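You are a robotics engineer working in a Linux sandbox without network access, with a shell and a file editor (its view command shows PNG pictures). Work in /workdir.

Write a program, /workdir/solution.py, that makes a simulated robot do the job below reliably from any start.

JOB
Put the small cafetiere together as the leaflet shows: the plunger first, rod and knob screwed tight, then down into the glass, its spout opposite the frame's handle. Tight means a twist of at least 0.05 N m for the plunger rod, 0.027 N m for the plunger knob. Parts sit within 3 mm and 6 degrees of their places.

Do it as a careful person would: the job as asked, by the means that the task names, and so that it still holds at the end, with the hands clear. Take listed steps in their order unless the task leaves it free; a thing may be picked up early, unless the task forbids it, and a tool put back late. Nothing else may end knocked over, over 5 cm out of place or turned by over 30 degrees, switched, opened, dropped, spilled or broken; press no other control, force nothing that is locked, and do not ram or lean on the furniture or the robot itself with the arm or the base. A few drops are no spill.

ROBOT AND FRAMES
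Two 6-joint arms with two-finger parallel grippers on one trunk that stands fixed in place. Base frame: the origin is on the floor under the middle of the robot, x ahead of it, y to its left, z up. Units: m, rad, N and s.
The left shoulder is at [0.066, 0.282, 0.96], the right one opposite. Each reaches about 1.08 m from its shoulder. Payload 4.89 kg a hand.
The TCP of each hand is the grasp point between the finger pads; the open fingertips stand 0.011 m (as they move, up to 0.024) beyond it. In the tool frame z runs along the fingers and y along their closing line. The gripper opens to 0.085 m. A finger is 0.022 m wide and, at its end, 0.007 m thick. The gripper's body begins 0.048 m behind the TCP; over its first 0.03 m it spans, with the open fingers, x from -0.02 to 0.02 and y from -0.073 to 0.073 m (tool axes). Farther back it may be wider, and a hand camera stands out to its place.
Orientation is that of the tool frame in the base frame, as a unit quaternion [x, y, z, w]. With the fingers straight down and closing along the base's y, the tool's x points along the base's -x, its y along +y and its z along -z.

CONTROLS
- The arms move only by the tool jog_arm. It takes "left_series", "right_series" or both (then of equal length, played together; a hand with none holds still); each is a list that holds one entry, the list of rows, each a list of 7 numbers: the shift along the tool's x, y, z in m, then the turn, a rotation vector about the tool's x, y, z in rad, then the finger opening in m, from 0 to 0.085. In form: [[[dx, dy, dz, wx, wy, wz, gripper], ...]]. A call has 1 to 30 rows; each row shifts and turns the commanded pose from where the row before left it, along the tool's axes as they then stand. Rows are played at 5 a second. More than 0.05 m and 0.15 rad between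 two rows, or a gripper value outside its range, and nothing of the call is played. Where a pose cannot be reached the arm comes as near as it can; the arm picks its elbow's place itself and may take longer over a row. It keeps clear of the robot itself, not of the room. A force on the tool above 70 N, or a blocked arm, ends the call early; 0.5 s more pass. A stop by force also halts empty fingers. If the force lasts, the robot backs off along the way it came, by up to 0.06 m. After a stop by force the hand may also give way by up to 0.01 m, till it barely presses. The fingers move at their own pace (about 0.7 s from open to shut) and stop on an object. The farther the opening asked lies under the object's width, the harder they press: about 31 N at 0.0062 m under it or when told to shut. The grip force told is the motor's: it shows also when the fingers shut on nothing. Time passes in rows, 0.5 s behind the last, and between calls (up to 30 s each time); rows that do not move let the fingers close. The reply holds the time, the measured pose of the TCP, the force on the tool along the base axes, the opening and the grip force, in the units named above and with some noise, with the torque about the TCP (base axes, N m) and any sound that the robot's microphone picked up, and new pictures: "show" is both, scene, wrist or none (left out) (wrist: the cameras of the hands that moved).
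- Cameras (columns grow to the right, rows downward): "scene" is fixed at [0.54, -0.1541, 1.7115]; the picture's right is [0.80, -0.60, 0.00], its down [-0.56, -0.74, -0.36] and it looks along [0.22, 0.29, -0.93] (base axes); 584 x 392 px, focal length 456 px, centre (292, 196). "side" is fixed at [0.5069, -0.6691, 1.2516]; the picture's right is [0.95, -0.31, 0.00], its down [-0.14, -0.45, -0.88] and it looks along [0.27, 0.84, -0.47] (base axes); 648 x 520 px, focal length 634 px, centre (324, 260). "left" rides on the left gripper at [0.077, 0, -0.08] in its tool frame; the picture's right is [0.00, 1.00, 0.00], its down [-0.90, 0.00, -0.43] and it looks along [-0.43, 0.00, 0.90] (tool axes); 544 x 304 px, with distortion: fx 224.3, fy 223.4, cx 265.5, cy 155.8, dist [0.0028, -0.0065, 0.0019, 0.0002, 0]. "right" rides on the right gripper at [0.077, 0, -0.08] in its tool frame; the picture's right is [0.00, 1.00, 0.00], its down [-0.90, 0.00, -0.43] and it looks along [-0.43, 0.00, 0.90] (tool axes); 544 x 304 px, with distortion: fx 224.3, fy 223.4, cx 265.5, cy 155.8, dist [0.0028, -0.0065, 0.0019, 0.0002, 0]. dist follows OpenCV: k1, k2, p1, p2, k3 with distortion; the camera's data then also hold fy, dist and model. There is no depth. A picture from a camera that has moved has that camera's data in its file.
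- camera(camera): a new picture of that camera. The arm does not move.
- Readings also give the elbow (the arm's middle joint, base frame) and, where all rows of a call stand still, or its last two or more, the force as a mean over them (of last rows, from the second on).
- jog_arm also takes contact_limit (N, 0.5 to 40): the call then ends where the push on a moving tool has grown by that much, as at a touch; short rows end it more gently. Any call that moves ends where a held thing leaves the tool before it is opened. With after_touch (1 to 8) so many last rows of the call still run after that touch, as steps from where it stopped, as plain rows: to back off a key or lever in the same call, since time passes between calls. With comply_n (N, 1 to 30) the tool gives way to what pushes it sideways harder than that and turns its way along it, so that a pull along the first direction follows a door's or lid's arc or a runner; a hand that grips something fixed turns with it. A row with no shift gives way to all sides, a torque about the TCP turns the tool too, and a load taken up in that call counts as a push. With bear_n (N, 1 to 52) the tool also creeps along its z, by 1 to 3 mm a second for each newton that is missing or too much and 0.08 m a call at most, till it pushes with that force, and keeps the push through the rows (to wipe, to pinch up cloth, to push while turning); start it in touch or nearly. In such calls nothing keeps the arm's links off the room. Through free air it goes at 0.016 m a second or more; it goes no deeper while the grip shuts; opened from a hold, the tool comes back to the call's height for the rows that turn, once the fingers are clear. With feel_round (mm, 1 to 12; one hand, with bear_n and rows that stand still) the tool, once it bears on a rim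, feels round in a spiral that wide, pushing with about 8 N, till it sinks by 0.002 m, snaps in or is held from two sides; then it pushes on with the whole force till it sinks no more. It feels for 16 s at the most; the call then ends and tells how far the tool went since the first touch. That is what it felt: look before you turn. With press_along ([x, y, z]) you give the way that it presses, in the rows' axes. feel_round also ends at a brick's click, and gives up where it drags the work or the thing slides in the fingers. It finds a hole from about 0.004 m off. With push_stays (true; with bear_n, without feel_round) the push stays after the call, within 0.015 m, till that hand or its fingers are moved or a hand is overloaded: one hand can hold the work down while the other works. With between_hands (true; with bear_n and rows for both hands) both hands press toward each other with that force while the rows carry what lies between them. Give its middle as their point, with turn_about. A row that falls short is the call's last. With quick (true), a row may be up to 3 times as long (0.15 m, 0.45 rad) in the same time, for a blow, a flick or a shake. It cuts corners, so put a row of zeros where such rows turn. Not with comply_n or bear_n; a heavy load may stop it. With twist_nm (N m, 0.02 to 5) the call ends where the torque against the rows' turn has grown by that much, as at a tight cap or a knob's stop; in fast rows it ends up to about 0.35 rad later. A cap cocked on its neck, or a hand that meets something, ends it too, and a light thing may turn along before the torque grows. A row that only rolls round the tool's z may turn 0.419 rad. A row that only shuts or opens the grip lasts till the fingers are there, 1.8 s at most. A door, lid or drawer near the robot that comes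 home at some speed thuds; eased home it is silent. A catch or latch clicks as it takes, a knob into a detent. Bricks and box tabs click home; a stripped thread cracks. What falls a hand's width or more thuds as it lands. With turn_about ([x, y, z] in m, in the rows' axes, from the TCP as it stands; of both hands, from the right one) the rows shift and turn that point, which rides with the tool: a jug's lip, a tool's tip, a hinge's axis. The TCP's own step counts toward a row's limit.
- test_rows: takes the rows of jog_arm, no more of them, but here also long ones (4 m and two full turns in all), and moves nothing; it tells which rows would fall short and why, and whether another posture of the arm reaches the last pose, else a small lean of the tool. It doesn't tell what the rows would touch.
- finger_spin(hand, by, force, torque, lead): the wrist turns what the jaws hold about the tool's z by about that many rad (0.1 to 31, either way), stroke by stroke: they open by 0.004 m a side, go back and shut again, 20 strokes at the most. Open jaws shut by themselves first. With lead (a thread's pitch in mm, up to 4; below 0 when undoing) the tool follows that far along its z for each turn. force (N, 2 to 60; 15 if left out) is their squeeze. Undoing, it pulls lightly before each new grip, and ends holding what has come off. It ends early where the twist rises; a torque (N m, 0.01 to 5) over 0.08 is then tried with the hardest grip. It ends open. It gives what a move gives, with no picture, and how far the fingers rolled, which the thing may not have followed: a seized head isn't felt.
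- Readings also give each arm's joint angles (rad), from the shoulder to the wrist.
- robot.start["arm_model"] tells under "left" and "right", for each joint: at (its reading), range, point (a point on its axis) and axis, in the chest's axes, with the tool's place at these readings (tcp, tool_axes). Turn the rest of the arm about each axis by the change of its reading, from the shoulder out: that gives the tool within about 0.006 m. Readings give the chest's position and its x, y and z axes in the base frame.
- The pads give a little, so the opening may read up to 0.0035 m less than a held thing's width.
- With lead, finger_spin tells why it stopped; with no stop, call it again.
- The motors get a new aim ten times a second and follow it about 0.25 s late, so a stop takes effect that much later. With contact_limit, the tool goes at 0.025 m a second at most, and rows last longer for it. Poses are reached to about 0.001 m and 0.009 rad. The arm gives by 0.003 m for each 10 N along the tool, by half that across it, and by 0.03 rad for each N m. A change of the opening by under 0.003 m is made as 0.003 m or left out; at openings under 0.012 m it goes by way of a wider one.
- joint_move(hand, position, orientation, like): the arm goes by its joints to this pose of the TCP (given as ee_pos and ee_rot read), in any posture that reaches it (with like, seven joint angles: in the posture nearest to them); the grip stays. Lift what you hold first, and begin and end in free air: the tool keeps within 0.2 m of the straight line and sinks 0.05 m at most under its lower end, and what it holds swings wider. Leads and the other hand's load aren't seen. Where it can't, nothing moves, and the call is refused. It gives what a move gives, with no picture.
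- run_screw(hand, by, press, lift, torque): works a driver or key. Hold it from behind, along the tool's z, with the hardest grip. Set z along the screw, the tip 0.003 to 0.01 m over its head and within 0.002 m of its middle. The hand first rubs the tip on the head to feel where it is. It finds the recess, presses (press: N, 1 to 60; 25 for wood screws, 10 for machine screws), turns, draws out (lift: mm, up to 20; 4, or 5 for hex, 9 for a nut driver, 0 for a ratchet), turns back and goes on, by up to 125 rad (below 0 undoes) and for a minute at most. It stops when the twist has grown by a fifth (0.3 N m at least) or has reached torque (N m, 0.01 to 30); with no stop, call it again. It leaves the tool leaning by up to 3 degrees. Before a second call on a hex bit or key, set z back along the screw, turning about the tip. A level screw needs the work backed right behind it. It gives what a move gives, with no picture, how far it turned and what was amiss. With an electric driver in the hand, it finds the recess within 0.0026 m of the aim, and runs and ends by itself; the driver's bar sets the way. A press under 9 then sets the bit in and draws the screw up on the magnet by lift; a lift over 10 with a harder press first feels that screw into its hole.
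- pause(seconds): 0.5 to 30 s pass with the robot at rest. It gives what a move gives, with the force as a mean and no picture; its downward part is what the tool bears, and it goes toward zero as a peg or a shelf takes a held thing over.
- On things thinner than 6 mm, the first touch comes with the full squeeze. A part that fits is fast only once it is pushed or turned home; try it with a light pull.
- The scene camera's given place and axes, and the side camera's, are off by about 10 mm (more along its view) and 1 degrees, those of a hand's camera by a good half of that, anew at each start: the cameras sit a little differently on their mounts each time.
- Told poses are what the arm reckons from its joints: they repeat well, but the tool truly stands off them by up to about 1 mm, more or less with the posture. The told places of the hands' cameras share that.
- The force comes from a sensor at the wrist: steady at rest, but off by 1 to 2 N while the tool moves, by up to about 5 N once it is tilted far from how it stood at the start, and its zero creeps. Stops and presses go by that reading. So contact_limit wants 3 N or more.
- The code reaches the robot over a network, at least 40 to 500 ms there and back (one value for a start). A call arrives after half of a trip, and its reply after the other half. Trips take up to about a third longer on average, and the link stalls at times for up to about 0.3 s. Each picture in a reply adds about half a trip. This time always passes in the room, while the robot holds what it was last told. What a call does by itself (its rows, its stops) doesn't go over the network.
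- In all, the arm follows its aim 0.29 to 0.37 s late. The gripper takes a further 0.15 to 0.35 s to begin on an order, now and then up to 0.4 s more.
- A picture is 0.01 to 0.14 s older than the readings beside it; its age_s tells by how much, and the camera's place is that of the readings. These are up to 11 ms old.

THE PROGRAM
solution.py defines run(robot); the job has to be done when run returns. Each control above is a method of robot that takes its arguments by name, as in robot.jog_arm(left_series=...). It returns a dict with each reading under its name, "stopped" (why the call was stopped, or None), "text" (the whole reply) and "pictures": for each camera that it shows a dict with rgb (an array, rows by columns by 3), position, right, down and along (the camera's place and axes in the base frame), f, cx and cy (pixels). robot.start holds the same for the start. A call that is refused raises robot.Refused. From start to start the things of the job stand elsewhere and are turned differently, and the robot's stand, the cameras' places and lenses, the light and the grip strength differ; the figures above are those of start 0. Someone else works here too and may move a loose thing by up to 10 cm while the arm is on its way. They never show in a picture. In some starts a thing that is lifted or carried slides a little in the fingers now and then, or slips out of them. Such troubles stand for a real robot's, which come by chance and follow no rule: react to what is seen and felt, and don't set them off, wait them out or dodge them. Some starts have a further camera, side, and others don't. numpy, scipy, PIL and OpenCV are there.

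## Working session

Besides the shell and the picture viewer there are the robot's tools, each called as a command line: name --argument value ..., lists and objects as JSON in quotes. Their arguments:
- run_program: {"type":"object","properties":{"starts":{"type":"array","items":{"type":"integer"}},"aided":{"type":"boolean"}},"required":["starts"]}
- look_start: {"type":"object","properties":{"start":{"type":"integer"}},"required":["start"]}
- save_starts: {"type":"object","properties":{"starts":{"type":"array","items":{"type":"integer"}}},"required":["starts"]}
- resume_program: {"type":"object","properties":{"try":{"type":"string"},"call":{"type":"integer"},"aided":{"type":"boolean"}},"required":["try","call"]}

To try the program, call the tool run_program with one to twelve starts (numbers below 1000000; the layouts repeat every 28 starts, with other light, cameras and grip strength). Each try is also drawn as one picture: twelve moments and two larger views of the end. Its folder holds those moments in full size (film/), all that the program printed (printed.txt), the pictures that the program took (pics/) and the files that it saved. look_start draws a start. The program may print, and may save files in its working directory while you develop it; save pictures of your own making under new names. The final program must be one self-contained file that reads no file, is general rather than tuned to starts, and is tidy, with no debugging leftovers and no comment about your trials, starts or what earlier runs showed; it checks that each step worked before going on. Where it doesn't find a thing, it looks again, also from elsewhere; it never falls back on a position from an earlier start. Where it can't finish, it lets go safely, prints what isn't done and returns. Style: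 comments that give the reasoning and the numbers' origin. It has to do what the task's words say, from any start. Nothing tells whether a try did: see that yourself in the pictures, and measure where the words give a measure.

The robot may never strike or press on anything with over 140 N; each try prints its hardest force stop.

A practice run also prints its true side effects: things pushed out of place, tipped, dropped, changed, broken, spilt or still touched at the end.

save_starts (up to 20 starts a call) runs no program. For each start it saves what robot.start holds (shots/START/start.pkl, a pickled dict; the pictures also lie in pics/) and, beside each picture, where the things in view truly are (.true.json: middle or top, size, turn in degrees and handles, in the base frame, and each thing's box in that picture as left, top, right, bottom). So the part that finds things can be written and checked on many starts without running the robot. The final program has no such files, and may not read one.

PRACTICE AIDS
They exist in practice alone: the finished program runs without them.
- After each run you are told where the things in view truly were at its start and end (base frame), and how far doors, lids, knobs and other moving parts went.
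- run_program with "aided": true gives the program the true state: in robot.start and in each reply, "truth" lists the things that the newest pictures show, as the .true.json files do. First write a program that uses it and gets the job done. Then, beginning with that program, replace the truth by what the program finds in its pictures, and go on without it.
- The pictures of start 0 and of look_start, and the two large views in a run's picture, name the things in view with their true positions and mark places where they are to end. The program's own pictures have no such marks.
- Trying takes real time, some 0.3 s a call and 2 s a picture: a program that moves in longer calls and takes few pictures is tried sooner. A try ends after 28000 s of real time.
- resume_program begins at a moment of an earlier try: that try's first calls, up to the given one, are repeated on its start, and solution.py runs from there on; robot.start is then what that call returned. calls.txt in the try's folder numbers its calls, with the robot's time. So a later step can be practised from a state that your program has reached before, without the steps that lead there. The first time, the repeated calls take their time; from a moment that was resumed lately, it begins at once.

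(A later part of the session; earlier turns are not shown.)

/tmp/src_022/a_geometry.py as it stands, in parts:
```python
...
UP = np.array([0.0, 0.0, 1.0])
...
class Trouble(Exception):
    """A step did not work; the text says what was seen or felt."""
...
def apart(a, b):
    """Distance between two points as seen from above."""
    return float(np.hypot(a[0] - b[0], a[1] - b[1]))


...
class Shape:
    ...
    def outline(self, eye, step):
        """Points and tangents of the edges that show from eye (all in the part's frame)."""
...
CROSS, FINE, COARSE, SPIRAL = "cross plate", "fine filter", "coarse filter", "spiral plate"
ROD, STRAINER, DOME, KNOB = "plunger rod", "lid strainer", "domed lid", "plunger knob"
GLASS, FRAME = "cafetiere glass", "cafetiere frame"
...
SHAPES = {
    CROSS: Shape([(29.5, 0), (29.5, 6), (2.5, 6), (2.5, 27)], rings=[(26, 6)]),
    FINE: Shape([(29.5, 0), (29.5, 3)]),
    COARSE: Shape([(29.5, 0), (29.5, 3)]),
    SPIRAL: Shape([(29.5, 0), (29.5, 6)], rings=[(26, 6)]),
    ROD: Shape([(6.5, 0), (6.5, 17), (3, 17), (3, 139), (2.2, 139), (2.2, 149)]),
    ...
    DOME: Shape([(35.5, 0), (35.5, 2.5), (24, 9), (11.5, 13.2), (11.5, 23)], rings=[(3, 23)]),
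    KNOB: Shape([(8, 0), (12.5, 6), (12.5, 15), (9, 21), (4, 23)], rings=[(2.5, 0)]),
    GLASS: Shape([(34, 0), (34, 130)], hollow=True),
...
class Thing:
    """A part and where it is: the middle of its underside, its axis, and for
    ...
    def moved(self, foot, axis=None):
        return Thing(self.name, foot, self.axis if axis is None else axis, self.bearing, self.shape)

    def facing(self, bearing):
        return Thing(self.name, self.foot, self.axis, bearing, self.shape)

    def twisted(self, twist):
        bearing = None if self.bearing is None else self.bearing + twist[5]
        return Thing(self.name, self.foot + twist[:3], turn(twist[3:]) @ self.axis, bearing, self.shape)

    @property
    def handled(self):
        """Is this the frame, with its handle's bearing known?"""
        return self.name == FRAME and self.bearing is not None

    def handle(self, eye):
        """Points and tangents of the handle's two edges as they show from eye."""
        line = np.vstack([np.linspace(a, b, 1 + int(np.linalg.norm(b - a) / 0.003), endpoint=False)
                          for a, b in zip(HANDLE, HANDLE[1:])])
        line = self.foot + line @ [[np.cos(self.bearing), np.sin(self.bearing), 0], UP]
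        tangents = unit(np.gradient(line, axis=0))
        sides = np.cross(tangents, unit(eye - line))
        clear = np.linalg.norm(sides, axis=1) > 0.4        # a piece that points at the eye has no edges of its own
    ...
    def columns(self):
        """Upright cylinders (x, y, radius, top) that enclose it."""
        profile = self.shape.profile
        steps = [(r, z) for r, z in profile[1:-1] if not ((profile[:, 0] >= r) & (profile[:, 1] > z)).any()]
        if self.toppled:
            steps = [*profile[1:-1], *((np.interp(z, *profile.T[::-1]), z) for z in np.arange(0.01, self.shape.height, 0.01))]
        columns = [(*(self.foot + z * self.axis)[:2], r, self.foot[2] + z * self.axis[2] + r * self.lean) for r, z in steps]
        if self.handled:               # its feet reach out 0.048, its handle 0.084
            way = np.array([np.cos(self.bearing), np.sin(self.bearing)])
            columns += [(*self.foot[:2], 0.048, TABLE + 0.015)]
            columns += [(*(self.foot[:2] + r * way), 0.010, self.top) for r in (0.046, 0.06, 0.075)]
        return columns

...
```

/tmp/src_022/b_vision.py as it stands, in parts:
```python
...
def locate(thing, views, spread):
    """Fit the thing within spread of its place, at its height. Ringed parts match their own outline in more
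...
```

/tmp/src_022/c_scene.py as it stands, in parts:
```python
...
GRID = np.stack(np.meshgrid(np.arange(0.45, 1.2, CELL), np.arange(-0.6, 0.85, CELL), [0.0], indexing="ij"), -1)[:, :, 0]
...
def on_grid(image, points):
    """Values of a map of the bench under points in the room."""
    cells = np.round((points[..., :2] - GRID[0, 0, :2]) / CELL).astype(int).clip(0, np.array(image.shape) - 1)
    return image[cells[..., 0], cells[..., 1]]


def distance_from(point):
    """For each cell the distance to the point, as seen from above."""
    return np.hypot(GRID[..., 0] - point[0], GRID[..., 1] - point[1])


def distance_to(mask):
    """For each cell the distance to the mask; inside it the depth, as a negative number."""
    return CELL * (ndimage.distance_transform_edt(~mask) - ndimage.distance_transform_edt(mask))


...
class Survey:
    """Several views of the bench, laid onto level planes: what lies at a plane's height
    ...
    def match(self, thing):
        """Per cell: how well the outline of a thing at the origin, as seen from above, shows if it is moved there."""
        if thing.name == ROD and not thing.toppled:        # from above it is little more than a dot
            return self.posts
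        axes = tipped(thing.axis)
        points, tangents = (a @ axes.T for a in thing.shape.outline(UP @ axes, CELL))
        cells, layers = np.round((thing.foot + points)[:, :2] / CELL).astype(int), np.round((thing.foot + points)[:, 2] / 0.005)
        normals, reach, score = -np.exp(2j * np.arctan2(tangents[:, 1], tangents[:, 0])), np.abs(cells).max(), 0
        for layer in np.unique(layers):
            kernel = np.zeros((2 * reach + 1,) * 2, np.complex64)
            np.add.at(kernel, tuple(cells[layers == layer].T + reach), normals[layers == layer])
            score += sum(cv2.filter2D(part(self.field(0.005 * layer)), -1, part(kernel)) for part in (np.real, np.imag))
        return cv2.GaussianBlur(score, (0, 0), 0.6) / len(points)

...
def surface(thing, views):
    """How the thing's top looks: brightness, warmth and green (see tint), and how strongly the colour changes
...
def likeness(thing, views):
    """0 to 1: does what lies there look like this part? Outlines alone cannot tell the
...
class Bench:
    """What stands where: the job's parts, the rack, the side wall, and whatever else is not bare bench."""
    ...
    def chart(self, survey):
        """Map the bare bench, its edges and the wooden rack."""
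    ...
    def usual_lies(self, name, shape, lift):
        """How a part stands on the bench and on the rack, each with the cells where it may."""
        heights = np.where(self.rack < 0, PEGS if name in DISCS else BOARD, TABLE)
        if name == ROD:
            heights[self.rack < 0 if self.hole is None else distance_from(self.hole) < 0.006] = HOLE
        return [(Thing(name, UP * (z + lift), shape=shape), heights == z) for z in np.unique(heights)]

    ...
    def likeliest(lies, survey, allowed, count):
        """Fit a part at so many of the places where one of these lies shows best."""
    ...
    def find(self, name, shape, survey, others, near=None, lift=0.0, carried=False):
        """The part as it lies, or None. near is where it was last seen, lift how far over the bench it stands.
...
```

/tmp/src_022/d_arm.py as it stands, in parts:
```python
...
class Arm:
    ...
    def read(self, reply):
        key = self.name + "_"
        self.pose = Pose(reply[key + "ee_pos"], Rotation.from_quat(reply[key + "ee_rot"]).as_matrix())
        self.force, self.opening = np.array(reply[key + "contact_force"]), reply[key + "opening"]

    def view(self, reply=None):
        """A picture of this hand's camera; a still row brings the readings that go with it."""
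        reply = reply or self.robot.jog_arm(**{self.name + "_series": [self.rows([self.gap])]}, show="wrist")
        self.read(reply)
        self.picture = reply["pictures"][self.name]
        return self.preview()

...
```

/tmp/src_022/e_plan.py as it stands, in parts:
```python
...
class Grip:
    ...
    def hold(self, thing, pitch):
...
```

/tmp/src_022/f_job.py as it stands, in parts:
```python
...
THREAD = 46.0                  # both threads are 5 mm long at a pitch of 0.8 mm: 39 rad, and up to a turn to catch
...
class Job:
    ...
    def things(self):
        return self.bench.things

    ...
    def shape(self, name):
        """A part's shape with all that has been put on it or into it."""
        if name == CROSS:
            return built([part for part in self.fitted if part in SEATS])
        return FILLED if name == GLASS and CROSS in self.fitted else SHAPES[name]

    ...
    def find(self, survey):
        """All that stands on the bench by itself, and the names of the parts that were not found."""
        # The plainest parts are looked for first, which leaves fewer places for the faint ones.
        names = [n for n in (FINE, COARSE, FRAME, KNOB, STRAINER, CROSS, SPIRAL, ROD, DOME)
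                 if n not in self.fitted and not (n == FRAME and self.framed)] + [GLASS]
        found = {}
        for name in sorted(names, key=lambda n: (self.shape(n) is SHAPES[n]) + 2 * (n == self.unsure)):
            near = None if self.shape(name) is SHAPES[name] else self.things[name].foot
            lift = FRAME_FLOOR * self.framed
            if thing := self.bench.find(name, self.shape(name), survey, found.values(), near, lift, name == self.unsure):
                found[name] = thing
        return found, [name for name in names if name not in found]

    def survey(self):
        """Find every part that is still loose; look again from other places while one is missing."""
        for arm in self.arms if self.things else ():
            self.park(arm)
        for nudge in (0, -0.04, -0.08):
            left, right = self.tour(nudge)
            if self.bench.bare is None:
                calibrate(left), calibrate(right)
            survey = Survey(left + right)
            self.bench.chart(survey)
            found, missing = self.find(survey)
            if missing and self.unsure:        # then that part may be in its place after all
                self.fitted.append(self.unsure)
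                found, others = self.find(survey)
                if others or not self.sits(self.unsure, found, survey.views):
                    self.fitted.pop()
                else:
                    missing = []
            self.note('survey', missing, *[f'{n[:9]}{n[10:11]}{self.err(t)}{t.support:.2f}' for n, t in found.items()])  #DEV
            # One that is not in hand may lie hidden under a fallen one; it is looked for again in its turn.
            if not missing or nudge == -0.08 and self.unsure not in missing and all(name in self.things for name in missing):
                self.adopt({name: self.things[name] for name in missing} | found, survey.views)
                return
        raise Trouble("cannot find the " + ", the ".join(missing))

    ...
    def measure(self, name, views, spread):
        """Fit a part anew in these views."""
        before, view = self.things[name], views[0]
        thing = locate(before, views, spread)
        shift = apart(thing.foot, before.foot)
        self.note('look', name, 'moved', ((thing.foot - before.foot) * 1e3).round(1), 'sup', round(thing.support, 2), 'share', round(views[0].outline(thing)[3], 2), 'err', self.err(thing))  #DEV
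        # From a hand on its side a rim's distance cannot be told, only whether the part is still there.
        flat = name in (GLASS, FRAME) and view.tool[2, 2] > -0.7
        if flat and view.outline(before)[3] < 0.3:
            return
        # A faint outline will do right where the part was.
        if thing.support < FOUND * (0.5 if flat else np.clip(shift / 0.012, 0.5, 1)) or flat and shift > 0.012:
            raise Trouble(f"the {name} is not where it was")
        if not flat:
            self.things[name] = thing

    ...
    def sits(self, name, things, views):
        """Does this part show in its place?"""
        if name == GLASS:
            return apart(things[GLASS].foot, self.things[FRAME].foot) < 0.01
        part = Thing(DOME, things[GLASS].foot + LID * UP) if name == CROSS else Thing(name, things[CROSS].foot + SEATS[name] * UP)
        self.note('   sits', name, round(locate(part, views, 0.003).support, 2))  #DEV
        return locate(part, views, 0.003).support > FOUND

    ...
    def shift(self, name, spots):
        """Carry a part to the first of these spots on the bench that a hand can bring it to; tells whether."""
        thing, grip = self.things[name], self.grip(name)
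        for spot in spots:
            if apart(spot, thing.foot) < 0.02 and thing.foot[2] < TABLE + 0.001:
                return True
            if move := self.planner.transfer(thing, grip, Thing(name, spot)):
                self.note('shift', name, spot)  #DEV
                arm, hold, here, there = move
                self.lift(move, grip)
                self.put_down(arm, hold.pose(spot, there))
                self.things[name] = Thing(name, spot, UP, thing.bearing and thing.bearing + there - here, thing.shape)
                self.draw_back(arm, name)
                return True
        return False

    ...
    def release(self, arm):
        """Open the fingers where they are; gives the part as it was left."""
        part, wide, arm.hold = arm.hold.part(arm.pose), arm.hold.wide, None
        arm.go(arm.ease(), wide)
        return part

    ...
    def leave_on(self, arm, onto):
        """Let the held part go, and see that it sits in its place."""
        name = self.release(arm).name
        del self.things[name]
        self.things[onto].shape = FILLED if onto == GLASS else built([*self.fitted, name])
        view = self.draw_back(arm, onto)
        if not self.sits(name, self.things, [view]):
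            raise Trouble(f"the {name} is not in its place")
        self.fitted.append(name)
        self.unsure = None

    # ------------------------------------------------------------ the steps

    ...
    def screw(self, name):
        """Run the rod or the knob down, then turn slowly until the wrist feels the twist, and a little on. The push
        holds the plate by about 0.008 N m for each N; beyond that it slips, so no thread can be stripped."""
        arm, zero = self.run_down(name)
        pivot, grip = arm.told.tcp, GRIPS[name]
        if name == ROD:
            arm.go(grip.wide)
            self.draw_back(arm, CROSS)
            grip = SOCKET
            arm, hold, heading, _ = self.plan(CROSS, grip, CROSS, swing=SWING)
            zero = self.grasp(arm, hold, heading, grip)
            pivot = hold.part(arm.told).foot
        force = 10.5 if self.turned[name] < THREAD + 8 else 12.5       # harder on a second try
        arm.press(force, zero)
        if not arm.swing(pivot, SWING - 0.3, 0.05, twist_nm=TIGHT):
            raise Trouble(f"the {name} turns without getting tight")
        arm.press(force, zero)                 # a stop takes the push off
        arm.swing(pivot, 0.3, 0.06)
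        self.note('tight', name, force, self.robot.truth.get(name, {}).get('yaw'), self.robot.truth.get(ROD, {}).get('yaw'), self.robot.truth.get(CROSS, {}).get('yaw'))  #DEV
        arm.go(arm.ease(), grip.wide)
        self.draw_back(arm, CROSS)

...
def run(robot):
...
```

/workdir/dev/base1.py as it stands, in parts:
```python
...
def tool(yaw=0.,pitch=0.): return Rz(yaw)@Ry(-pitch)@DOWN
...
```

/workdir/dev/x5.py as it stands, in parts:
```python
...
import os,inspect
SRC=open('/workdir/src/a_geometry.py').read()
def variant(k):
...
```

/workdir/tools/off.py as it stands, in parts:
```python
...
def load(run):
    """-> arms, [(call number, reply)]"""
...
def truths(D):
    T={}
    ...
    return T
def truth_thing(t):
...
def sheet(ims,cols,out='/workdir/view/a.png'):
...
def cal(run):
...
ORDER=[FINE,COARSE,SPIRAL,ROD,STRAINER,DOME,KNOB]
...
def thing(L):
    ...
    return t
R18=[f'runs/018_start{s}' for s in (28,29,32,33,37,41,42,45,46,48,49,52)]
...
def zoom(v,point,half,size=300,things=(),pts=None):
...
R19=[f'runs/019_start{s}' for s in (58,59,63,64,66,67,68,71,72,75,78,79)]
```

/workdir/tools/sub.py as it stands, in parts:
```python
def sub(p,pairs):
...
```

```bash
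cd /workdir && python - <<'E'
exec(open('tools/sub.py').read())
sub('src/f_job.py',[("view.tool[2, 2] > -0.7\n","view.tool[2, 2] > -np.cos(0.775)\n"),("force = 10.5 if self.turned[name] < THREAD + 8 else 12.5 ","force = 11.5 if self.turned[name] < THREAD + 8 else 13.5 ")])
E
for f in runs/0{19,20,22}_*/log.txt; do echo -n "${f:5:12} "; grep "bearings\|glass miss" $f | tail -2 | sed -e 's/^\[[^]]*\] *//; s/\[[^]]*\]//g' | tr '\n' ' '; echo; done | cut -c1-140;  grep "refine\|bearings\|glass miss\|take cafetiere gl" runs/022_start143/log.txt | cut -c1-150
```

```text
019_start58/ glass miss 0.4 False glass miss 1.4 True 
019_start59/ glass miss -72.7 False glass miss -0.9 True 
019_start63/ glass miss -4.9 True glass miss -0.6 True 
019_start64/ glass miss -9.6 False glass miss 0.2 True 
019_start66/ glass miss 105.6 False glass miss -2.8 True 
019_start67/ glass miss -27.2 False glass miss 1.8 True 
019_start68/ glass miss -75.9 False glass miss -2.2 True 
019_start71/ glass miss -53.0 False glass miss -1.5 True 
019_start72/ glass miss -0.7 False glass miss 1.7 True 
019_start75/ glass miss 45.0 False glass miss -0.6 True 
019_start78/ glass miss 67.0 False glass miss -0.9 True 
019_start79/ glass miss -12.1 True glass miss 1.4 True 
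020_start101 bearings glass 162.0 true 162.0  frame 245.8 true 247.0  bearings glass 162.0 true 162.0  frame 246.0 true 247.0  
020_start104 bearings glass 321.7 true 320.0  frame 141.7 true 141.0  glass miss 0.0 True 
020_start105 bearings glass 167.9 true 168.0  frame 349.7 true 349.0  glass miss 1.7 True 
020_start108 
020_start109 bearings glass 111.7 true 112.0  frame 290.6 true 292.0  glass miss -1.1 True 
020_start110 bearings glass 263.6 true 263.0  frame 83.9 true 84.0  glass miss 0.3 True 
020_start85/ bearings glass 28.5 true 28.0  frame 209.7 true 210.0  glass miss 1.3 True 
020_start86/ bearings glass 132.4 true 133.0  frame 313.3 true 313.0  glass miss 0.9 True 
020_start88/ bearings glass 286.3 true 286.0  frame 357.4 true 357.0  
020_start89/ bearings glass 13.5 true 14.0  frame 193.7 true 193.0  glass miss 0.2 True 
020_start97/ bearings glass 27.9 true 27.0  frame 208.1 true 208.0  glass miss 0.2 True 
020_start98/ bearings glass 190.2 true 191.0  frame 138.7 true 139.0  
022_start140 bearings glass 242.4 true 244.0  frame 63.4 true 63.0  glass miss 1.0 True 
022_start141 bearings glass 29.5 true 29.0  frame 209.3 true 210.0  glass miss -0.1 True 
022_start142 bearings glass 133.2 true 135.0  frame 313.2 true 313.0  glass miss 0.0 True 
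022_start143 bearings glass 263.6 true 262.0  frame 84.4 true 86.0  glass miss 0.9 True 
022_start144 bearings glass 177.1 true 175.0  frame 356.2 true 357.0  glass miss -1.0 True 
022_start145 bearings glass 14.5 true 15.0  frame 192.9 true 194.0  glass miss -1.6 True 
022_start146 bearings glass 272.3 true 272.0  frame 92.4 true 92.0  glass miss 0.1 True 
022_start147 bearings glass 110.7 true 110.0  frame 289.5 true 290.0  glass miss -1.2 True 
022_start148 bearings glass 149.0 true 150.0  frame 329.1 true 328.0  glass miss 0.1 True 
022_start149 bearings glass 261.4 true 262.0  frame 81.4 true 81.0  glass miss -0.1 True 
022_start150 bearings glass 263.3 true 264.0  frame 84.0 true 83.0  glass miss 0.7 True 
022_start151 bearings glass 2.8 true 3.0  frame 183.6 true 183.0  glass miss 0.9 True 
[4 t11 w51]    bearings glass 334.9 true 335.0 [-0.   0.6  0. ] frame 83.2 true 83.0 [0.6 0.4 0. ]
[351 t792 w3846]    refine cafetiere glass 335.3 0.5
[351 t792 w3846]    bearings glass 335.1 true 334.0 [-0.3 -0.6  0. ] frame 83.5 true 83.0 [ 0.8 -0.1  0. ]
[351 t792 w3846] glass miss -71.6 False
[351 t792 w3847] take cafetiere glass left pitch -0.95 [195. 120.]
[378 t865 w4590]    refine cafetiere glass 263.6 0.1
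[380 t872 w4615]    refine cafetiere frame 85.3 1.8
[380 t872 w4615]    bearings glass 263.6 true 262.0 [-0.7  0.7  0. ] frame 84.4 true 86.0 [-1.1  0.7  0. ]
[380 t872 w4615] glass miss 0.9 True
```

```bash
cd /workdir && cat dev/mock.py; cat dev/u8.py; cat tools/off.py | head -80; ls /tmp/bench_* | wc -l
```

```text
exec(open('/workdir/tools/off.py').read())
import traceback,os
class Refused(Exception): pass
class Mock:
    Refused=Refused
    def __init__(s,d):
        s.start=d; s.r=dict(d); s.t=0; s.n=0; s.width={}; s.strokes=0; s.truth={}; s.bad=0; s.pics=0
        s.P={h:Pose(d[h+'_ee_pos'],Rotation.from_quat(d[h+'_ee_rot']).as_matrix()) for h in('left','right')}
    def jog_arm(s,show=None,contact_limit=None,twist_nm=None,turn_about=None,**k):
        stop=None; s.n+=1; s.pics+=bool(show)
        for key,(rows,) in k.items():
            h=key[:-7]; P=s.P[h]; assert 0<len(rows)<=30,len(rows)
            if twist_nm:
                s.strokes+=1
                if turn_about is not None or s.strokes%7==0: rows=rows[:len(rows)//2]; stop='twist'
            for w in rows:
                w=np.array(w); assert np.linalg.norm(w[:3])<=.05 and (np.linalg.norm(w[3:6])<=.15 or not w[:5].any() and abs(w[5])<=.419) and 0<=w[6]<=.085,w
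                a=np.array(turn_about if turn_about is not None else (0,0,0.)); R=P.tool@turn(w[3:6]); P=Pose(P.world(a+w[:3])-R@a,R)
                if not s.arms[h].reaches(P): s.bad+=1; s.where=(h,P.tcp,s.step[:12],round(np.linalg.norm(s.arms[h].posture(P)[3][4]-s.arms[h].base),3),[f.name for f in traceback.extract_stack()][-6:-2])
                s.r[h+'_opening']=max(w[6],s.width.get(h,0))
                if w[6]>s.width.get(h,0)+.0085 and s.shut: s.width[h]=0
                s.shut=w[6]<s.width.get(h,0)
            s.P[h]=P; s.r[h+'_ee_pos']=P.tcp; s.r[h+'_ee_rot']=Rotation.from_matrix(P.tool).as_quat(); s.r[h+'_contact_force']=[0,0,0]
        s.t+=.2*len(rows)+.8; return dict(s.r,stopped=stop)
def shove(j,rng,out):
    b=j.bench
    for _ in range(200):
        n=rng.choice([n for n in b.things if n not in (FINE,COARSE,SPIRAL,ROD)]); t=b.things[n]; a=rng.uniform(0,7)
        g=t.moved(level(t.foot,TABLE)+rng.uniform(.04,.1)*np.array([np.cos(a),np.sin(a),0]),UP)
        if all((b.clearance(np.array([[x,y,TABLE+.001]]),[n])>r+.004).all() and x-r>b.front for x,y,r,_ in g.columns()) and min(apart(g.foot,a.base) for a in j.arms)<.93:
            b.things[n]=g; out.append(f'@{n[-5:]}{g.foot[:2]}'); return
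def one(s):
    seed,s=divmod(s,100); rng=np.random.default_rng(seed*100+s); when=rng.choice(12,3) if seed else []; count=[0]
    d=pickle.load(open(f'shots/{s}/start.pkl' if s<28 else sorted(glob.glob(f'runs/*_start{s}/v000.pkl'))[-1],'rb')); rb=Mock(d); rb.shut=False; out=[]; rb.step=''
    class J(Job):
        def note(j,*a):
            if a[0]=='STEP':
                rb.step=a[1]
                for _ in range(list(when).count(count[0])): shove(j,rng,out)
                count[0]+=1
            if a[0]=='take': out.append(f'{a[1].split()[0][:3]}{a[1].split()[1][:2]}:{a[2][0]}{a[4]:g}')
            if a[0]=='shift': out.append(f'SHIFT({a[1]} {apart(a[2],j.things[a[1]].foot):.2f})')
            if a[0]=='TROUBLE': out.append(f'!!{rb.step}: {a[1]}'); os.environ.get('TB') and traceback.print_exc(); raise KeyError
            if a[0]=='low': out.append(a[1])
        def err(j,t): return 0
        def extra(j,t): return False
        def inhand(j,a): pass
        def sits(j,*a): return True
        def held(j,a): pass
        def bearings(j): pass
        def look_round(j,*a): pass
        def survey(j):
            j.tour(0); j.bench=pickle.load(open(f'/tmp/bench_{s}.pkl','rb')); j.planner=Planner(j.arms,j.bench)
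        def measure(j,name,views,spread):
            sh=max(v.outline(j.things[name])[3] for v in views)
            if sh<.45: j.note('low',f'<{name[-5:]} {sh:.1f} {spread}>')
            if spread==0.02 and name in (GLASS,FRAME) and len(views)==2: j.note('low','<2 views>')
        def peck(j,arm,heading,meeting,depth,spacing=0.001,threaded=False): return Job.peck(j,arm,heading,meeting,depth,spacing)
        def grasp(j,arm,hold,heading,grip):
            rb.width[arm.name]=grip.width; rb.shut=False; return Job.grasp(j,arm,hold,heading,grip)
    globals().update(with_handle=lambda f,v:f,handle_bearing=lambda *a:None,spout_bearing=lambda g,v:g.bearing if in_front(v,g,g.bearing) else out.append('<nospout>'))
    job=J(rb); rb.arms={a.name:a for a in job.arms}; t0=time.time()
    Arm.press=lambda *a:None; J.sink=lambda j,a,f:Job.sink(j,a,f)+.004
    try: job.work()
    except KeyError: pass
    except Exception: out.append(traceback.format_exc()[-700:])
    if seed: out=[o for o in out if ':l' not in o[:8] and ':r' not in o[:8] and o[0]!='<']
    if seed and not any(o[0]!='@' and 'SHIFT(cross' not in o for o in out) and not rb.bad: return
    print(seed*100+s,f't{rb.t:.0f} n{rb.n} p{rb.pics} cpu{time.time()-t0:.0f}',*( [f'UNREACH{rb.bad}',rb.where] if rb.bad else []),*out,flush=True)
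if __name__=='__main__':
    from multiprocessing import Pool
    Pool(2).map(one,[int(a) for a in sys.argv[1:]] or sorted(int(f[11:-4]) for f in glob.glob('/tmp/bench_*.pkl')),1)
import pickle,glob,os,warnings; warnings.simplefilter('error')
import numpy as np
os.makedirs('/tmp/u8',exist_ok=True); os.chdir('/tmp/u8')
exec(open('/workdir/solution.py').read()); warnings.simplefilter('ignore',ResourceWarning)
D={int(f[-7:-4]):pickle.load(open(f,'rb')) for f in glob.glob('/workdir/runs/017_start6/v*.pkl')}
class R:
    start=D[0]; Refused=KeyError; q=[]
    def jog_arm(s,**k): return D[s.q.pop(0)]
r=R(); spy=Spy(r); j=Job(spy); r.q=[1,2,3,4]; j.survey(); L,Rr=j.arms
r.q=[7]; v=j.look(Rr,FINE,0.02); j.look_round(v,FINE)
Rr.hold=DISC.hold(j.things[FINE],0); Rr.hold.width=0.058; r.q=[17]; v=j.look(Rr,CROSS,0.02); j.look_round(v,CROSS); Rr.hold=None
r.q=[26]; v=j.look(Rr,CROSS,0.006); j.sits(FINE,j.things,[v])
r.q=[263]; j.look(L,GLASS,0.02); j.fitted=[FINE,COARSE,SPIRAL,ROD,STRAINER,DOME,KNOB,CROSS]; j.things[GLASS].shape=FILLED; r.q=[272,276,286]; v=j.look(L,GLASS,0.02); j.sits(CROSS,j.things,[v]); j.look(L,GLASS,0.02); j.look(L,FRAME,0.02)
j.park=lambda a:None; Arm.go=lambda *a,**k:None
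r.q=[272]*6; print(j.spout_miss())
j.fitted.append(GLASS); j.things[GLASS].foot=np.array([.805,.459,.748]); r.q=[295]; v=j.look(L,GLASS,.02); j.sits(GLASS,j.things,[v])
r.q=[295]*8; print(j.spout_miss())
j.fitted=[]; j.things[GLASS].shape=SHAPES[GLASS]
j.unsure=FINE;  r.q=[1,2,3,4]; j.survey(); print(j.extra('x'))
"""offline helpers: load the sources and saved replies"""
import glob,pickle,sys,time
import numpy as np
from PIL import Image
for f in sorted(glob.glob('/workdir/src/[a-y]_*.py')): exec(compile(open(f).read(),f,'exec'))
np.set_printoptions(precision=2,suppress=True,linewidth=200)
class FakeRobot:
    def __init__(s,d): s.start=d
def load(run):
    """-> arms, [(call number, reply)]"""
    D=[(int(f[-7:-4]),pickle.load(open(f,'rb'))) for f in sorted(glob.glob(run+'/v*.pkl'))]
    return {h:Arm(FakeRobot(D[0][1]),h) for h in('left','right')},D
def truths(D):
    T={}
    for _,d in D: T.update({t['name']:t for t in d.get('truth',[])})
    return T
def truth_thing(t):
    c=np.array(t['centre'],float)
    if t['name']==FRAME: c[:2]-=0.023*np.array([np.cos(np.radians(t['yaw'])),np.sin(np.radians(t['yaw']))])*FRAMEOFF
    return Thing(t['name'],[c[0],c[1],t['foot_top_z'][0]])
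FRAMEOFF=1
def crop(v,t,half=0.05,size=260,draw=True):
    c=v.project(t.world([0,0,t.shape.profile[:,1].mean()])); d=(t.foot-v.eye)@v.axes[:,2]; r=max(half,t.shape.height*.5)/d*224*1.15
    s=size/(2*r); M=np.array([[s,0,size/2-s*c[0]],[0,s,size/2-s*c[1]]])
    g=(255*(v.rgb/255)**.75)*(0.6+0.4*v.free[...,None])
    im=cv2.warpAffine(g,M,(size,size),flags=cv2.INTER_CUBIC).clip(0,255).astype(np.uint8)
    if draw:
        for p in v.outline(t)[1]:
            q=(M[:,:2]@p+M[:,2]); cv2.circle(im,(int(q[0]*8),int(q[1]*8)),6,(255,0,255),-1,cv2.LINE_AA,3)
    return im
def sheet(ims,cols,out='/workdir/view/a.png'):
    ims=list(ims); ims+= [ims[0]*0]*(-len(ims)%cols)
    Image.fromarray(np.vstack([np.hstack(ims[i:i+cols]) for i in range(0,len(ims),cols)])).save(out)
def cal(run):
    arms,D=load(run)
    for h,a in arms.items():
        calibrate([a.view(d) for n,d in D if 1<=n<=4])
    return arms,dict(D)
def vw(arms,d):
    h=[k for k in d['pictures']][0]; return arms[h].view(d)
def tt(d,name,shape=None):
    t=[t for t in d['truth'] if t['name']==name][0]; T=truth_thing(t)
    if shape: T.shape=shape
    return T
import re
ORDER=[FINE,COARSE,SPIRAL,ROD,STRAINER,DOME,KNOB]
def looks(run,names=None):
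    """(name, fitted list, view, reply) of each look of a run"""
    arms,D=cal(run); out=[]
    for l in open(run+'/log.txt'):
        m=re.match(r'\[(\d+) .*?\] look (.*) moved',l)
        if m and int(m[1]) in D and (not names or m[2] in names):
            d=D[int(m[1])]; T={t['name']:t for t in truths([(n,x) for n,x in D.items() if n<=int(m[1])]).values()}
            c=np.array(T[CROSS]['centre'])
            fitted=[n for n in ORDER if apart(T[n]['centre'],c)<0.006 and T[n]['foot_top_z'][0]-T[CROSS]['foot_top_z'][0]<SEATS[n]+0.008]
            out.append(dict(n=int(m[1]),name=m[2],fitted=fitted,view=vw(arms,d),T=T,run=run))
    return out
def stack(fitted): return functools.reduce(lambda s,p:s.carrying(SHAPES[p],SEATS[p]),fitted,SHAPES[CROSS])
def thing(L):
    t=truth_thing(L['T'][L['name']])
    if L['name']==CROSS: t.shape=stack(L['fitted'])
    if L['name']==GLASS and apart(L['T'][CROSS]['centre'],t.foot)<0.01: t.shape=FILLED
    return t
R18=[f'runs/018_start{s}' for s in (28,29,32,33,37,41,42,45,46,48,49,52)]
def some(names,runs=R18): return [L for r in runs for L in looks(r,names)]
def zoom(v,point,half,size=300,things=(),pts=None):
    c=v.project(np.array(point)); d=(point-v.eye)@v.axes[:,2]; r=half/d*224; s=size/(2*r)
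    M=np.array([[s,0,size/2-s*c[0]],[0,s,size/2-s*c[1]]])
    im=cv2.warpAffine((255*(v.rgb/255)**.75)*(0.6+0.4*v.free[...,None]),M,(size,size),flags=cv2.INTER_CUBIC).clip(0,255).astype(np.uint8)
    P=[v.outline(t)[1] for t in things]+([v.project(pts)] if pts is not None else [])
    for p in (np.vstack(P) if P else []):
        q=(p-c)*s+size/2; cv2.circle(im,(int(q[0]*8),int(q[1]*8)),8,(255,0,255),-1,cv2.LINE_AA,3)
    return im
def rebuild(run,upto,fitted=()):
    """Job with the bench of the run's first survey and the true places at call upto"""
    arms,D=cal(run); job=Job.__new__(Job); job.arms=list(arms.values()); job.fitted=list(fitted); pass
    sv=Survey([arms[h].view(D[n]) for h in arms for n in (1,2,3,4)]); job.bench=b=Bench(); b.chart(sv); job.planner=Planner(job.arms,b)
    for k in (4,upto):
        T=truths([(n,d) for n,d in D.items() if n<=k]); b.things={}
        for n in SHAPES:
58
```

```bash
cd /workdir && python - <<'E'
exec(open('tools/sub.py').read())
sub('src/a_geometry.py',[
("(9, 21), (4, 23)], rings=[(2.5, 0)]),","(9, 21), (4, 23)]),"),
('''    @property
    def toppled(self):
        return self.axis[2] < 0.75

''',''),
('''        if self.toppled:
            steps = [*profile[1:-1], *((np.interp(z, *profile.T[::-1]), z) for z in np.arange(0.01, self.shape.height, 0.01))]
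''',''),
('''    def twisted(self, twist):
''','''    def twisted(self, twist):
        """Shifted and turned about its foot by these six numbers."""
'''),
])
sub('src/c_scene.py',[("if thing.name == ROD and not thing.toppled:        # from","if thing.name == ROD:              # from")])
sub('src/f_job.py',[
("near = None if self.shape(name) is SHAPES[name] else self.things[name].foot","near = None if self.shape(name) is SHAPES[name] else self.things[FRAME if self.framed else name].foot"),
('''                found, others = self.find(survey)
                if others or not self.sits(self.unsure, found, survey.views):
                    self.fitted.pop()
                else:
                    missing = []
''','''                rest, others = self.find(survey)
                if others or not self.sits(self.unsure, rest, survey.views):
                    self.fitted.pop()
                else:
                    found, missing = rest, []
'''),
('''        del self.things[name]
        self.things[onto].shape''','''        self.things[onto].shape'''),
('''        self.fitted.append(name)
        self.unsure = None
''','''        self.fitted.append(name)
        self.unsure = None
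        del self.things[name]
'''),
("self.things[name] = Thing(name, spot, UP, thing.bearing and thing.bearing + there - here, thing.shape)","self.things[name] = thing.moved(spot, UP).twisted(np.r_[np.zeros(5), there - here])"),
])
E
sed -n 80,120p tools/off.py; for f in runs/0{18,19,20,22}_*/log.txt; do grep -c " survey " $f | tr '\n' ' '; done
```

```text
        for n in SHAPES:
            if n in fitted and k>4: continue
            t=truth_thing(T[n]); t.shape=job.shape(n) if k>4 else SHAPES[n]
            if n in (GLASS,FRAME): t.bearing=np.radians(T[n]['yaw']+180*(n==GLASS))
            b.things[n]=t
        if k==4: b.mark_strange()
    return job,sv
def plan_map(job,sv,size=2):
    b=job.bench; im=np.zeros(GRID.shape[:2]+(3,),np.uint8)+90; im[b.bare]=(200,200,200); im[b.rack<0]=(200,160,90); im[b.strange<0]=(200,60,60)
    im=cv2.resize(im,None,fx=size,fy=size,interpolation=cv2.INTER_NEAREST)
    px=lambda x,y:(int((y-GRID[0,0,1])/CELL*size),int((x-GRID[0,0,0])/CELL*size))
    for n,t in b.things.items():
        for x,y,r,top in t.columns(): cv2.circle(im,px(x,y),int(r/CELL*size),(0,0,200),1)
    for a in job.arms:
        for r in (0.87,0.97): cv2.circle(im,px(*a.base[:2]),int(r/CELL*size),(0,150,0),1)
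    im=im[::-1,::-1].copy()
    for n,t in b.things.items():
        p=px(*t.foot[:2]); cv2.putText(im,n.split()[-1][:5] if n not in(CROSS,FINE,COARSE,SPIRAL) else n[:5],(im.shape[1]-p[0]-15,im.shape[0]-p[1]),0,0.4,(0,0,0),1)
    return im
R19=[f'runs/019_start{s}' for s in (58,59,63,64,66,67,68,71,72,75,78,79)]
4 6 7 11 5 3 5 3 8 7 7 5 8 9 5 5 6 9 7 8 4 7 3 5 5 7 1 15 1 2 1 2 13 5 1 13 1 1 3 1 1 4 1 1 1 1 1 1 
```

```bash
cd /workdir && python - <<'E'
exec(open('tools/sub.py').read())
sub('src/f_job.py',[
('''        name = self.release(arm).name
        self.things[onto].shape''','''        name = arm.hold.thing.name
        self.things[name] = self.release(arm)
        self.things[onto].shape'''),
])
E
cat > dev/y1.py <<'E'
# the 'unsure' path on real surveys: last fitted part regarded as unsure; next part regarded as unsure
exec(open('/workdir/tools/off.py').read())
ALL=ORDER+[CROSS,GLASS]
def one(run):
    arms,D=cal(run); out=[]
    ns=[int(re.match(r'\[(\d+)',l)[1]) for l in open(run+'/log.txt') if re.match(r'\[[^]]*\] survey',l)][1:]
    done=set()
    for n in ns:
        if not all(k in D and len(D[k]['pictures'])==2 for k in range(n-3,n+1)): continue
        T=truths([(k,d) for k,d in D.items() if k<=n]); c=np.array(T[CROSS]['centre'])
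        F=[p for p in ORDER if apart(T[p]['centre'],c)<0.006 and T[p]['foot_top_z'][0]>=T[CROSS]['foot_top_z'][0]]
        tt_={p:truth_thing(T[p]) for p in SHAPES}
        if apart(c,tt_[GLASS].foot)<0.01: F.append(CROSS)
        if apart(tt_[FRAME].foot,tt_[GLASS].foot)<0.01: F.append(GLASS)
        if F!=ALL[:len(F)] or not F or len(F) in done: continue
        done.add(len(F))
        views=[[arms[h].view(D[k]) for k in range(n-3,n+1)] for h in arms]
        for fitted,unsure in ((F[:-1],F[-1]),)+(((F,ALL[len(F)]),) if len(F)<9 else ()):
            job=Job.__new__(Job); job.arms=list(arms.values()); job.fitted=list(fitted); job.unsure=unsure; job.bench=b=Bench(); b.bare=1
            if ROD in fitted or unsure==ROD and ROD in F: b.hole=truth_thing(truths([(k,d) for k,d in D.items() if k<=4])[ROD]).foot
            for p in SHAPES:
                if p not in fitted or p==GLASS:
                    t=tt_[p].moved(tt_[p].foot); t.shape=job.shape(p)
                    if p in (GLASS,FRAME): t.bearing=np.radians(T[p]['yaw']+180*(p==GLASS))
                    b.things[p]=t
            cnt=[0]; notes=[]
            def tour(nudge):
                cnt[0]+=1
                if cnt[0]>1: raise Trouble('second tour')
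                return views
            job.park=lambda a:None; job.tour=tour; job.note=lambda *a:notes.append(a); job.bearings=lambda:None
            job.err=lambda t:f'({apart(t.foot,tt_[t.name].foot)*1e3:.0f})'
            try: job.survey(); ok=job.fitted==F and all(apart(t.foot,tt_[p].foot)<0.008 for p,t in b.things.items())
            except Trouble as e: ok=False
            print(run[5:],n,'IN ' if unsure in F else 'OUT',unsure,'ok' if ok else ('BAD',job.fitted==F,notes),flush=True)
if __name__=='__main__':
    from multiprocessing import Pool
    Pool(2).map(one,R18+R19,1)
E
OMP_NUM_THREADS=1 timeout 570 python dev/y1.py > /tmp/y1.txt 2>&1; grep -c ok$ /tmp/y1.txt; grep -v ok$ /tmp/y1.txt | cut -c1-330
```

```text
46
018_start28 238 IN  domed lid ('BAD', False, [('survey', [], 'cross plae(2)0.24', 'cafetieref(1)0.41', 'plunger ko(3)0.56', 'cafetiereg(2)0.33', 'domed lid(770)0.24')])
018_start32 168 IN  plunger rod ('BAD', False, [('survey', [], 'cross plae(1)0.47', 'cafetieref(1)0.44', 'plunger ko(1)0.72', 'lid straie(1)0.49', 'domed lid(1)0.55', 'cafetiereg(1)0.44', 'plunger rd(271)0.20')])
018_start33 183 IN  plunger rod ('BAD', False, [('survey', [], 'cross plae(1)0.44', 'cafetieref(1)0.41', 'plunger ko(0)0.68', 'lid straie(1)0.49', 'domed lid(3)0.51', 'cafetiereg(1)0.33', 'plunger rd(630)0.22')])
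018_start42 162 IN  spiral plate ('BAD', True, [('   sits', 'spiral plate', 0.56), ('survey', [], 'cross plae(0)0.48', 'cafetieref(1)0.43', 'plunger ko(1)0.65', 'lid straie(1)0.44', 'plunger rd(372)0.22', 'domed lid(1)0.58', 'cafetiereg(1)0.32')])
018_start42 162 OUT plunger rod ('BAD', True, [('survey', [], 'cross plae(0)0.48', 'cafetieref(1)0.43', 'plunger ko(1)0.65', 'lid straie(1)0.44', 'domed lid(1)0.58', 'cafetiereg(1)0.32', 'plunger rd(372)0.22')])
018_start46 105 IN  spiral plate ('BAD', False, [('survey', [], 'cross plae(2)0.37', 'cafetieref(3)0.31', 'plunger ko(3)0.45', 'lid straie(2)0.46', 'plunger rd(0)0.37', 'domed lid(1)0.41', 'cafetiereg(2)0.32', 'spiral plt(332)0.23')])
018_start46 169 IN  plunger rod ('BAD', True, [('   sits', 'plunger rod', 0.32), ('survey', [], 'cross plae(2)0.34', 'cafetieref(3)0.36', 'plunger ko(637)0.36', 'lid straie(2)0.44', 'domed lid(2)0.38', 'cafetiereg(2)0.31')])
018_start48 147 IN  plunger rod ('BAD', False, [('   sits', 'plunger rod', 0.27), ('survey', ['plunger rod'], 'cross plae(1)0.34', 'cafetieref(2)0.29', 'plunger ko(1)0.56', 'lid straie(1)0.34', 'domed lid(3)0.46', 'cafetiereg(1)0.35')])
018_start46 169 OUT lid strainer ('BAD', True, [('survey', [], 'cross plae(2)0.34', 'cafetieref(3)0.36', 'plunger ko(637)0.36', 'domed lid(2)0.38', 'cafetiereg(2)0.31', 'lid straie(2)0.44')])
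018_start46 263 IN  domed lid ('BAD', True, [('   sits', 'domed lid', 0.48), ('survey', [], 'cross plae(2)0.38', 'cafetieref(2)0.37', 'plunger ko(638)0.37', 'cafetiereg(1)0.30')])
018_start46 263 OUT plunger knob ('BAD', True, [('survey', [], 'cross plae(2)0.38', 'cafetieref(2)0.37', 'cafetiereg(1)0.30', 'plunger ko(638)0.37')])
018_start52 183 IN  plunger rod ('BAD', False, [('survey', [], 'cross plae(2)0.40', 'cafetieref(1)0.47', 'plunger ko(2)0.70', 'lid straie(1)0.43', 'domed lid(1)0.63', 'cafetiereg(1)0.39', 'plunger rd(359)0.23')])
018_start49 52 IN  coarse filter ('BAD', False, [('survey', [], 'cross plae(1)0.46', 'cafetieref(0)0.38', 'plunger ko(1)0.45', 'lid straie(2)0.38', 'spiral plt(1)0.51', 'plunger rd(1)0.40', 'domed lid(2)0.45', 'cafetiereg(1)0.33', 'coarse fit(748)0.28')])
019_start58 140 IN  spiral plate ('BAD', False, [('survey', [], 'cross plae(1)0.46', 'cafetieref(1)0.38', 'plunger ko(0)0.72', 'lid straie(1)0.52', 'plunger rd(0)0.39', 'domed lid(0)0.58', 'cafetiereg(1)0.30', 'spiral plt(645)0.23')])
018_start49 295 IN  plunger knob ('BAD', False, [('survey', [], 'cross plae(0)0.34', 'cafetieref(1)0.37', 'cafetiereg(1)0.32', 'plunger ko(747)0.39')])
```

```bash
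cd /workdir && cat > dev/y2.py <<'E'
exec(open('/workdir/tools/off.py').read())
ims=[]
for run,n in (('runs/018_start46',169),('runs/018_start49',295)):
    arms,D=cal(run); T=truths([(k,d) for k,d in D.items() if k<=n])
    sv=Survey([arms[h].view(D[k]) for h in arms for k in range(n-3,n+1)]); b=Bench(); b.chart(sv)
    allowed = (b.rack < 0) | ((distance_to(b.bare) < 0.05) & (GRID[..., 0] > b.front))
    k=truth_thing(T[KNOB]); f=truth_thing(T[FRAME]); print(run,k.foot,apart(k.foot,f.foot), on_grid(allowed,k.foot))
    fits=list(b.likeliest(b.usual_lies(KNOB,SHAPES[KNOB],0),sv,allowed,8))+[locate(k,sv.views,.006)]
    for t in fits: print('  ',t.foot,round(t.support,2),round(likeness(t,sv.views),2),surface(t,sv.views) and np.round(surface(t,sv.views),2))
    best=max(fits[:-1],key=lambda t:t.support*likeness(t,sv.views)*(apart(t.foot,k.foot)>.05))
    for t in (best,fits[-1]):
        vs=sorted(sv.views,key=lambda v:-v.outline(t)[3]+np.linalg.norm(v.eye-t.foot))[:3]
        ims+=[zoom(v,t.foot,.06,200,[t]) for v in vs]
    print([ (x,T[x]['centre']) for x in T if x not in SHAPES])
sheet(ims,6)
E
python dev/y2.py
```

```text
runs/018_start46 [0.93 0.21 0.74] 0.05969444907218841 True
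   [ 0.72 -0.4   0.74] 0.36 1.0 [-0.88  0.04 -0.01  0.02  0.  ]
   [0.68 0.12 0.74] 0.19 0.01 [-0.28  0.17 -0.02  0.07  0.  ]
   [0.93 0.21 0.74] 0.42 0.42 [-0.42  0.05 -0.01  0.15  0.01]
   [0.74 0.09 0.74] 0.26 0.0 [-0.2   0.16  0.    0.31  0.04]
   [ 0.82 -0.39  0.74] 0.23 0.0 [0.07 0.48 0.04 0.06 0.01]
   [ 1.02 -0.53  0.74] 0.28 0.03 [-0.37  0.18 -0.01  0.11  0.01]
   [0.77 0.08 0.74] 0.21 0.02 [-0.32  0.16 -0.01  0.11  0.02]
   [ 1.02 -0.58  0.74] 0.27 0.03 [-0.36  0.18  0.06  0.01  0.  ]
   [0.93 0.21 0.74] 0.41 0.5 [-0.44  0.05 -0.01  0.14  0.01]
[('ring burr', [0.72, -0.39, 0.752]), ('drying rack', [0.733, -0.083, 0.758]), ('crank knob', [0.82, -0.38, 0.757]), ('grounds drawer', [0.721, -0.49, 0.76]), ('bean hopper', [0.88, -0.48, 0.763]), ('leaflet', [1.15, 0.269, 0.873])]
runs/018_start49 [0.7 0.2 0.9] 0.14952853214686967 True
   [ 0.82 -0.54  0.74] 0.22 0.0 [0.02 0.46 0.04 0.06 0.  ]
   [ 0.72 -0.54  0.74] 0.39 1.0 [-0.98  0.04 -0.02  0.06  0.  ]
   [ 0.82 -0.52  0.74] 0.34 0.0 [-0.47  0.54  0.03  0.02  0.  ]
   [ 0.71 -0.34  0.76] 0.31 0.0 [0.   0.55 0.04 0.21 0.04]
   [0.7  0.21 0.74] 0.12 0.0 [ 0.18  0.19 -0.    0.37  0.06]
   [1.07 0.12 0.74] 0.24 0.0 [-0.26  0.2   0.01  0.05  0.03]
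   [ 0.72 -0.52  0.74] 0.12 0.6 [-0.45  0.03 -0.01  0.15  0.  ]
   [ 1.15 -0.04  0.74] 0.15 0.0 [ 0.01  0.12 -0.01  0.04  0.  ]
   [0.7 0.2 0.9] 0.57 0.9 [-0.68  0.16 -0.01  0.04  0.04]
[('ring burr', [0.72, -0.54, 0.752]), ('drying rack', [0.741, -0.258, 0.758]), ('crank knob', [0.82, -0.53, 0.757]), ('grounds drawer', [0.721, -0.64, 0.76]), ('bean hopper', [0.88, -0.63, 0.763]), ('leaflet', [1.142, 0.146, 0.873])]
```

View /workdir/view/a.png

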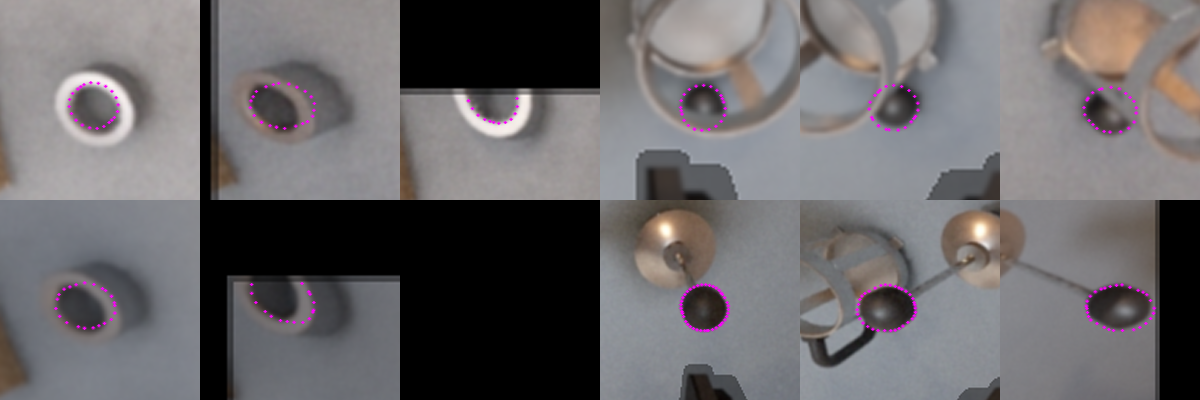

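```bash
cd /workdir && cat > dev/y3.py <<'E'
# margins: merit of the true place against the best false one, first surveys
exec(open('/workdir/tools/off.py').read())
def one(run):
    try: arms,D=cal(run)
    except Exception as e: return []
    if not all(k in D and len(D[k]['pictures'])==2 for k in (1,2,3,4)): return []
    T=truths([(k,d) for k,d in D.items() if k<=4]); T0=truths([(0,D[0]),(1,D[1])])
    if any(n not in T for n in SHAPES): return []
    sv=Survey([arms[h].view(D[k]) for h in arms for k in (1,2,3,4)]); b=Bench(); b.chart(sv); out=[]; db=distance_to(b.bare); before=[]
    for name in (FINE, COARSE, FRAME, KNOB, STRAINER, CROSS, SPIRAL, ROD, DOME, GLASS):
        shape=SHAPES[name]; k=truth_thing(T[name])
        allowed = (b.rack < 0) | ((db < 0.05) & (GRID[..., 0] > b.front))
        if name==GLASS: allowed=(db < 0.015) & (b.rack > 0)
        for o in before: allowed &= distance_from(o.foot) > max(o.shape.radius, shape.radius)
        before.append(k)
        fits=[(t.support*likeness(t,sv.views),t) for t in b.likeliest(b.usual_lies(name,shape,0),sv,allowed,8)]
        for good in (True,False):
            c=[(m,t) for m,t in fits if (apart(t.foot,k.foot)<.015)==good]
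            if c:
                m,t=max(c,key=lambda p:p[0]); near=min(T,key=lambda n:apart(T[n]['centre'],t.foot))
                out.append((run[5:],name,good,m,t.support,float(on_grid(db,t.foot)),near,T[name].get('tilt',0)))
            elif good: out.append((run[5:],name,good,0,0,0,'none',T[name].get('tilt',0)))
    return out
if __name__=='__main__':
    from multiprocessing import Pool
    R=sum(Pool(2).map(one,sorted(glob.glob('runs/01[6-9]_*')+glob.glob('runs/02*')),1),[]); pickle.dump(R,open('/tmp/y3.pkl','wb'))
E
OMP_NUM_THREADS=1 python dev/y3.py; cat > dev/y3b.py <<'E'
import pickle,numpy as np
R=pickle.load(open('/tmp/y3.pkl','rb'))
for name in dict.fromkeys(r[1] for r in R):
    g=sorted([r for r in R if r[1]==name and r[2] and not r[7]>3],key=lambda r:r[3]); f=sorted([r for r in R if r[1]==name and not r[2]],key=lambda r:-r[3])
    F={r[0]:r[3] for r in f}; m=sorted((round(r[3]-F.get(r[0],0),2),r[0]) for r in g)
    print(name,len(g),'true',[round(r[3],2) for r in g[:5]],'false',[(round(r[3],2),r[6][:9]) for r in f[:3]],'margin',m[:3])
    if 'knob' in name: print('   bare true',np.round(np.sort([r[5] for r in g])[::-1][:8],4),'false',np.round(np.sort([r[5] for r in f if r[3]>.2])[:12],4))
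E
python dev/y3b.py
```

```text
fine filter 73 true [0.48, 0.49, 0.51, 0.52, 0.52] false [(0.02, 'cafetiere'), (0.02, 'cafetiere'), (0.01, 'spiral pl')] margin [(0.47, '020_start97'), (0.48, '016_start13'), (0.5, '018_start41')]
coarse filter 73 true [0.43, 0.44, 0.46, 0.47, 0.48] false [(0.34, 'lid strai'), (0.33, 'lid strai'), (0.32, 'lid strai')] margin [(0.18, '018_start46'), (0.18, '019_start66'), (0.19, '021_start122')]
cafetiere frame 73 true [0.23, 0.24, 0.27, 0.27, 0.29] false [(0.15, 'bean hopp'), (0.14, 'bean hopp'), (0.14, 'bean hopp')] margin [(0.13, '021_start118'), (0.16, '018_start48'), (0.19, '016_start13')]
plunger knob 73 true [0.44, 0.45, 0.46, 0.48, 0.5] false [(0.53, 'ring burr'), (0.48, 'ring burr'), (0.46, 'ring burr')] margin [(0.05, '018_start46'), (0.08, '018_start49'), (0.08, '020_start110')]
   bare true [0.0175 0.0175 0.0175 0.0175 0.0168 0.0168 0.0168 0.0168] false [0.0071 0.0112 0.0125 0.0158 0.02   0.02   0.0202 0.0206 0.0206 0.0214
 0.0214 0.0214]
lid strainer 70 true [0.33, 0.33, 0.34, 0.36, 0.36] false [(0.22, 'bean hopp'), (0.19, 'bean hopp'), (0.16, 'bean hopp')] margin [(0.18, '021_start118'), (0.19, '020_start86'), (0.2, '022_start142')]
cross plate 73 true [0.33, 0.36, 0.36, 0.37, 0.37] false [(0.13, 'ring burr'), (0.12, 'spiral pl'), (0.12, 'grounds d')] margin [(0.22, '019_start72'), (0.28, '019_start59'), (0.28, '019_start67')]
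spiral plate 73 true [0.36, 0.37, 0.38, 0.38, 0.39] false [(0.26, 'bean hopp'), (0.23, 'leaflet'), (0.23, 'leaflet')] margin [(0.14, '018_start41'), (0.18, '020_start109'), (0.19, '020_start97')]
plunger rod 73 true [0.27, 0.31, 0.33, 0.33, 0.34] false [(0.29, 'cafetiere'), (0.27, 'cafetiere'), (0.26, 'leaflet')] margin [(0.09, '021_start127'), (0.12, '019_start71'), (0.13, '016_start17')]
domed lid 65 true [0.34, 0.36, 0.37, 0.42, 0.42] false [(0.26, 'bean hopp'), (0.24, 'bean hopp'), (0.21, 'leaflet')] margin [(0.13, '020_start97'), (0.14, '018_start41'), (0.18, '019_start72')]
cafetiere glass 73 true [0.17, 0.23, 0.24, 0.24, 0.24] false [(0.14, 'grounds d'), (0.12, 'grounds d'), (0.12, 'grounds d')] margin [(0.08, '021_start118'), (0.14, '022_start142'), (0.16, '018_start37')]
```

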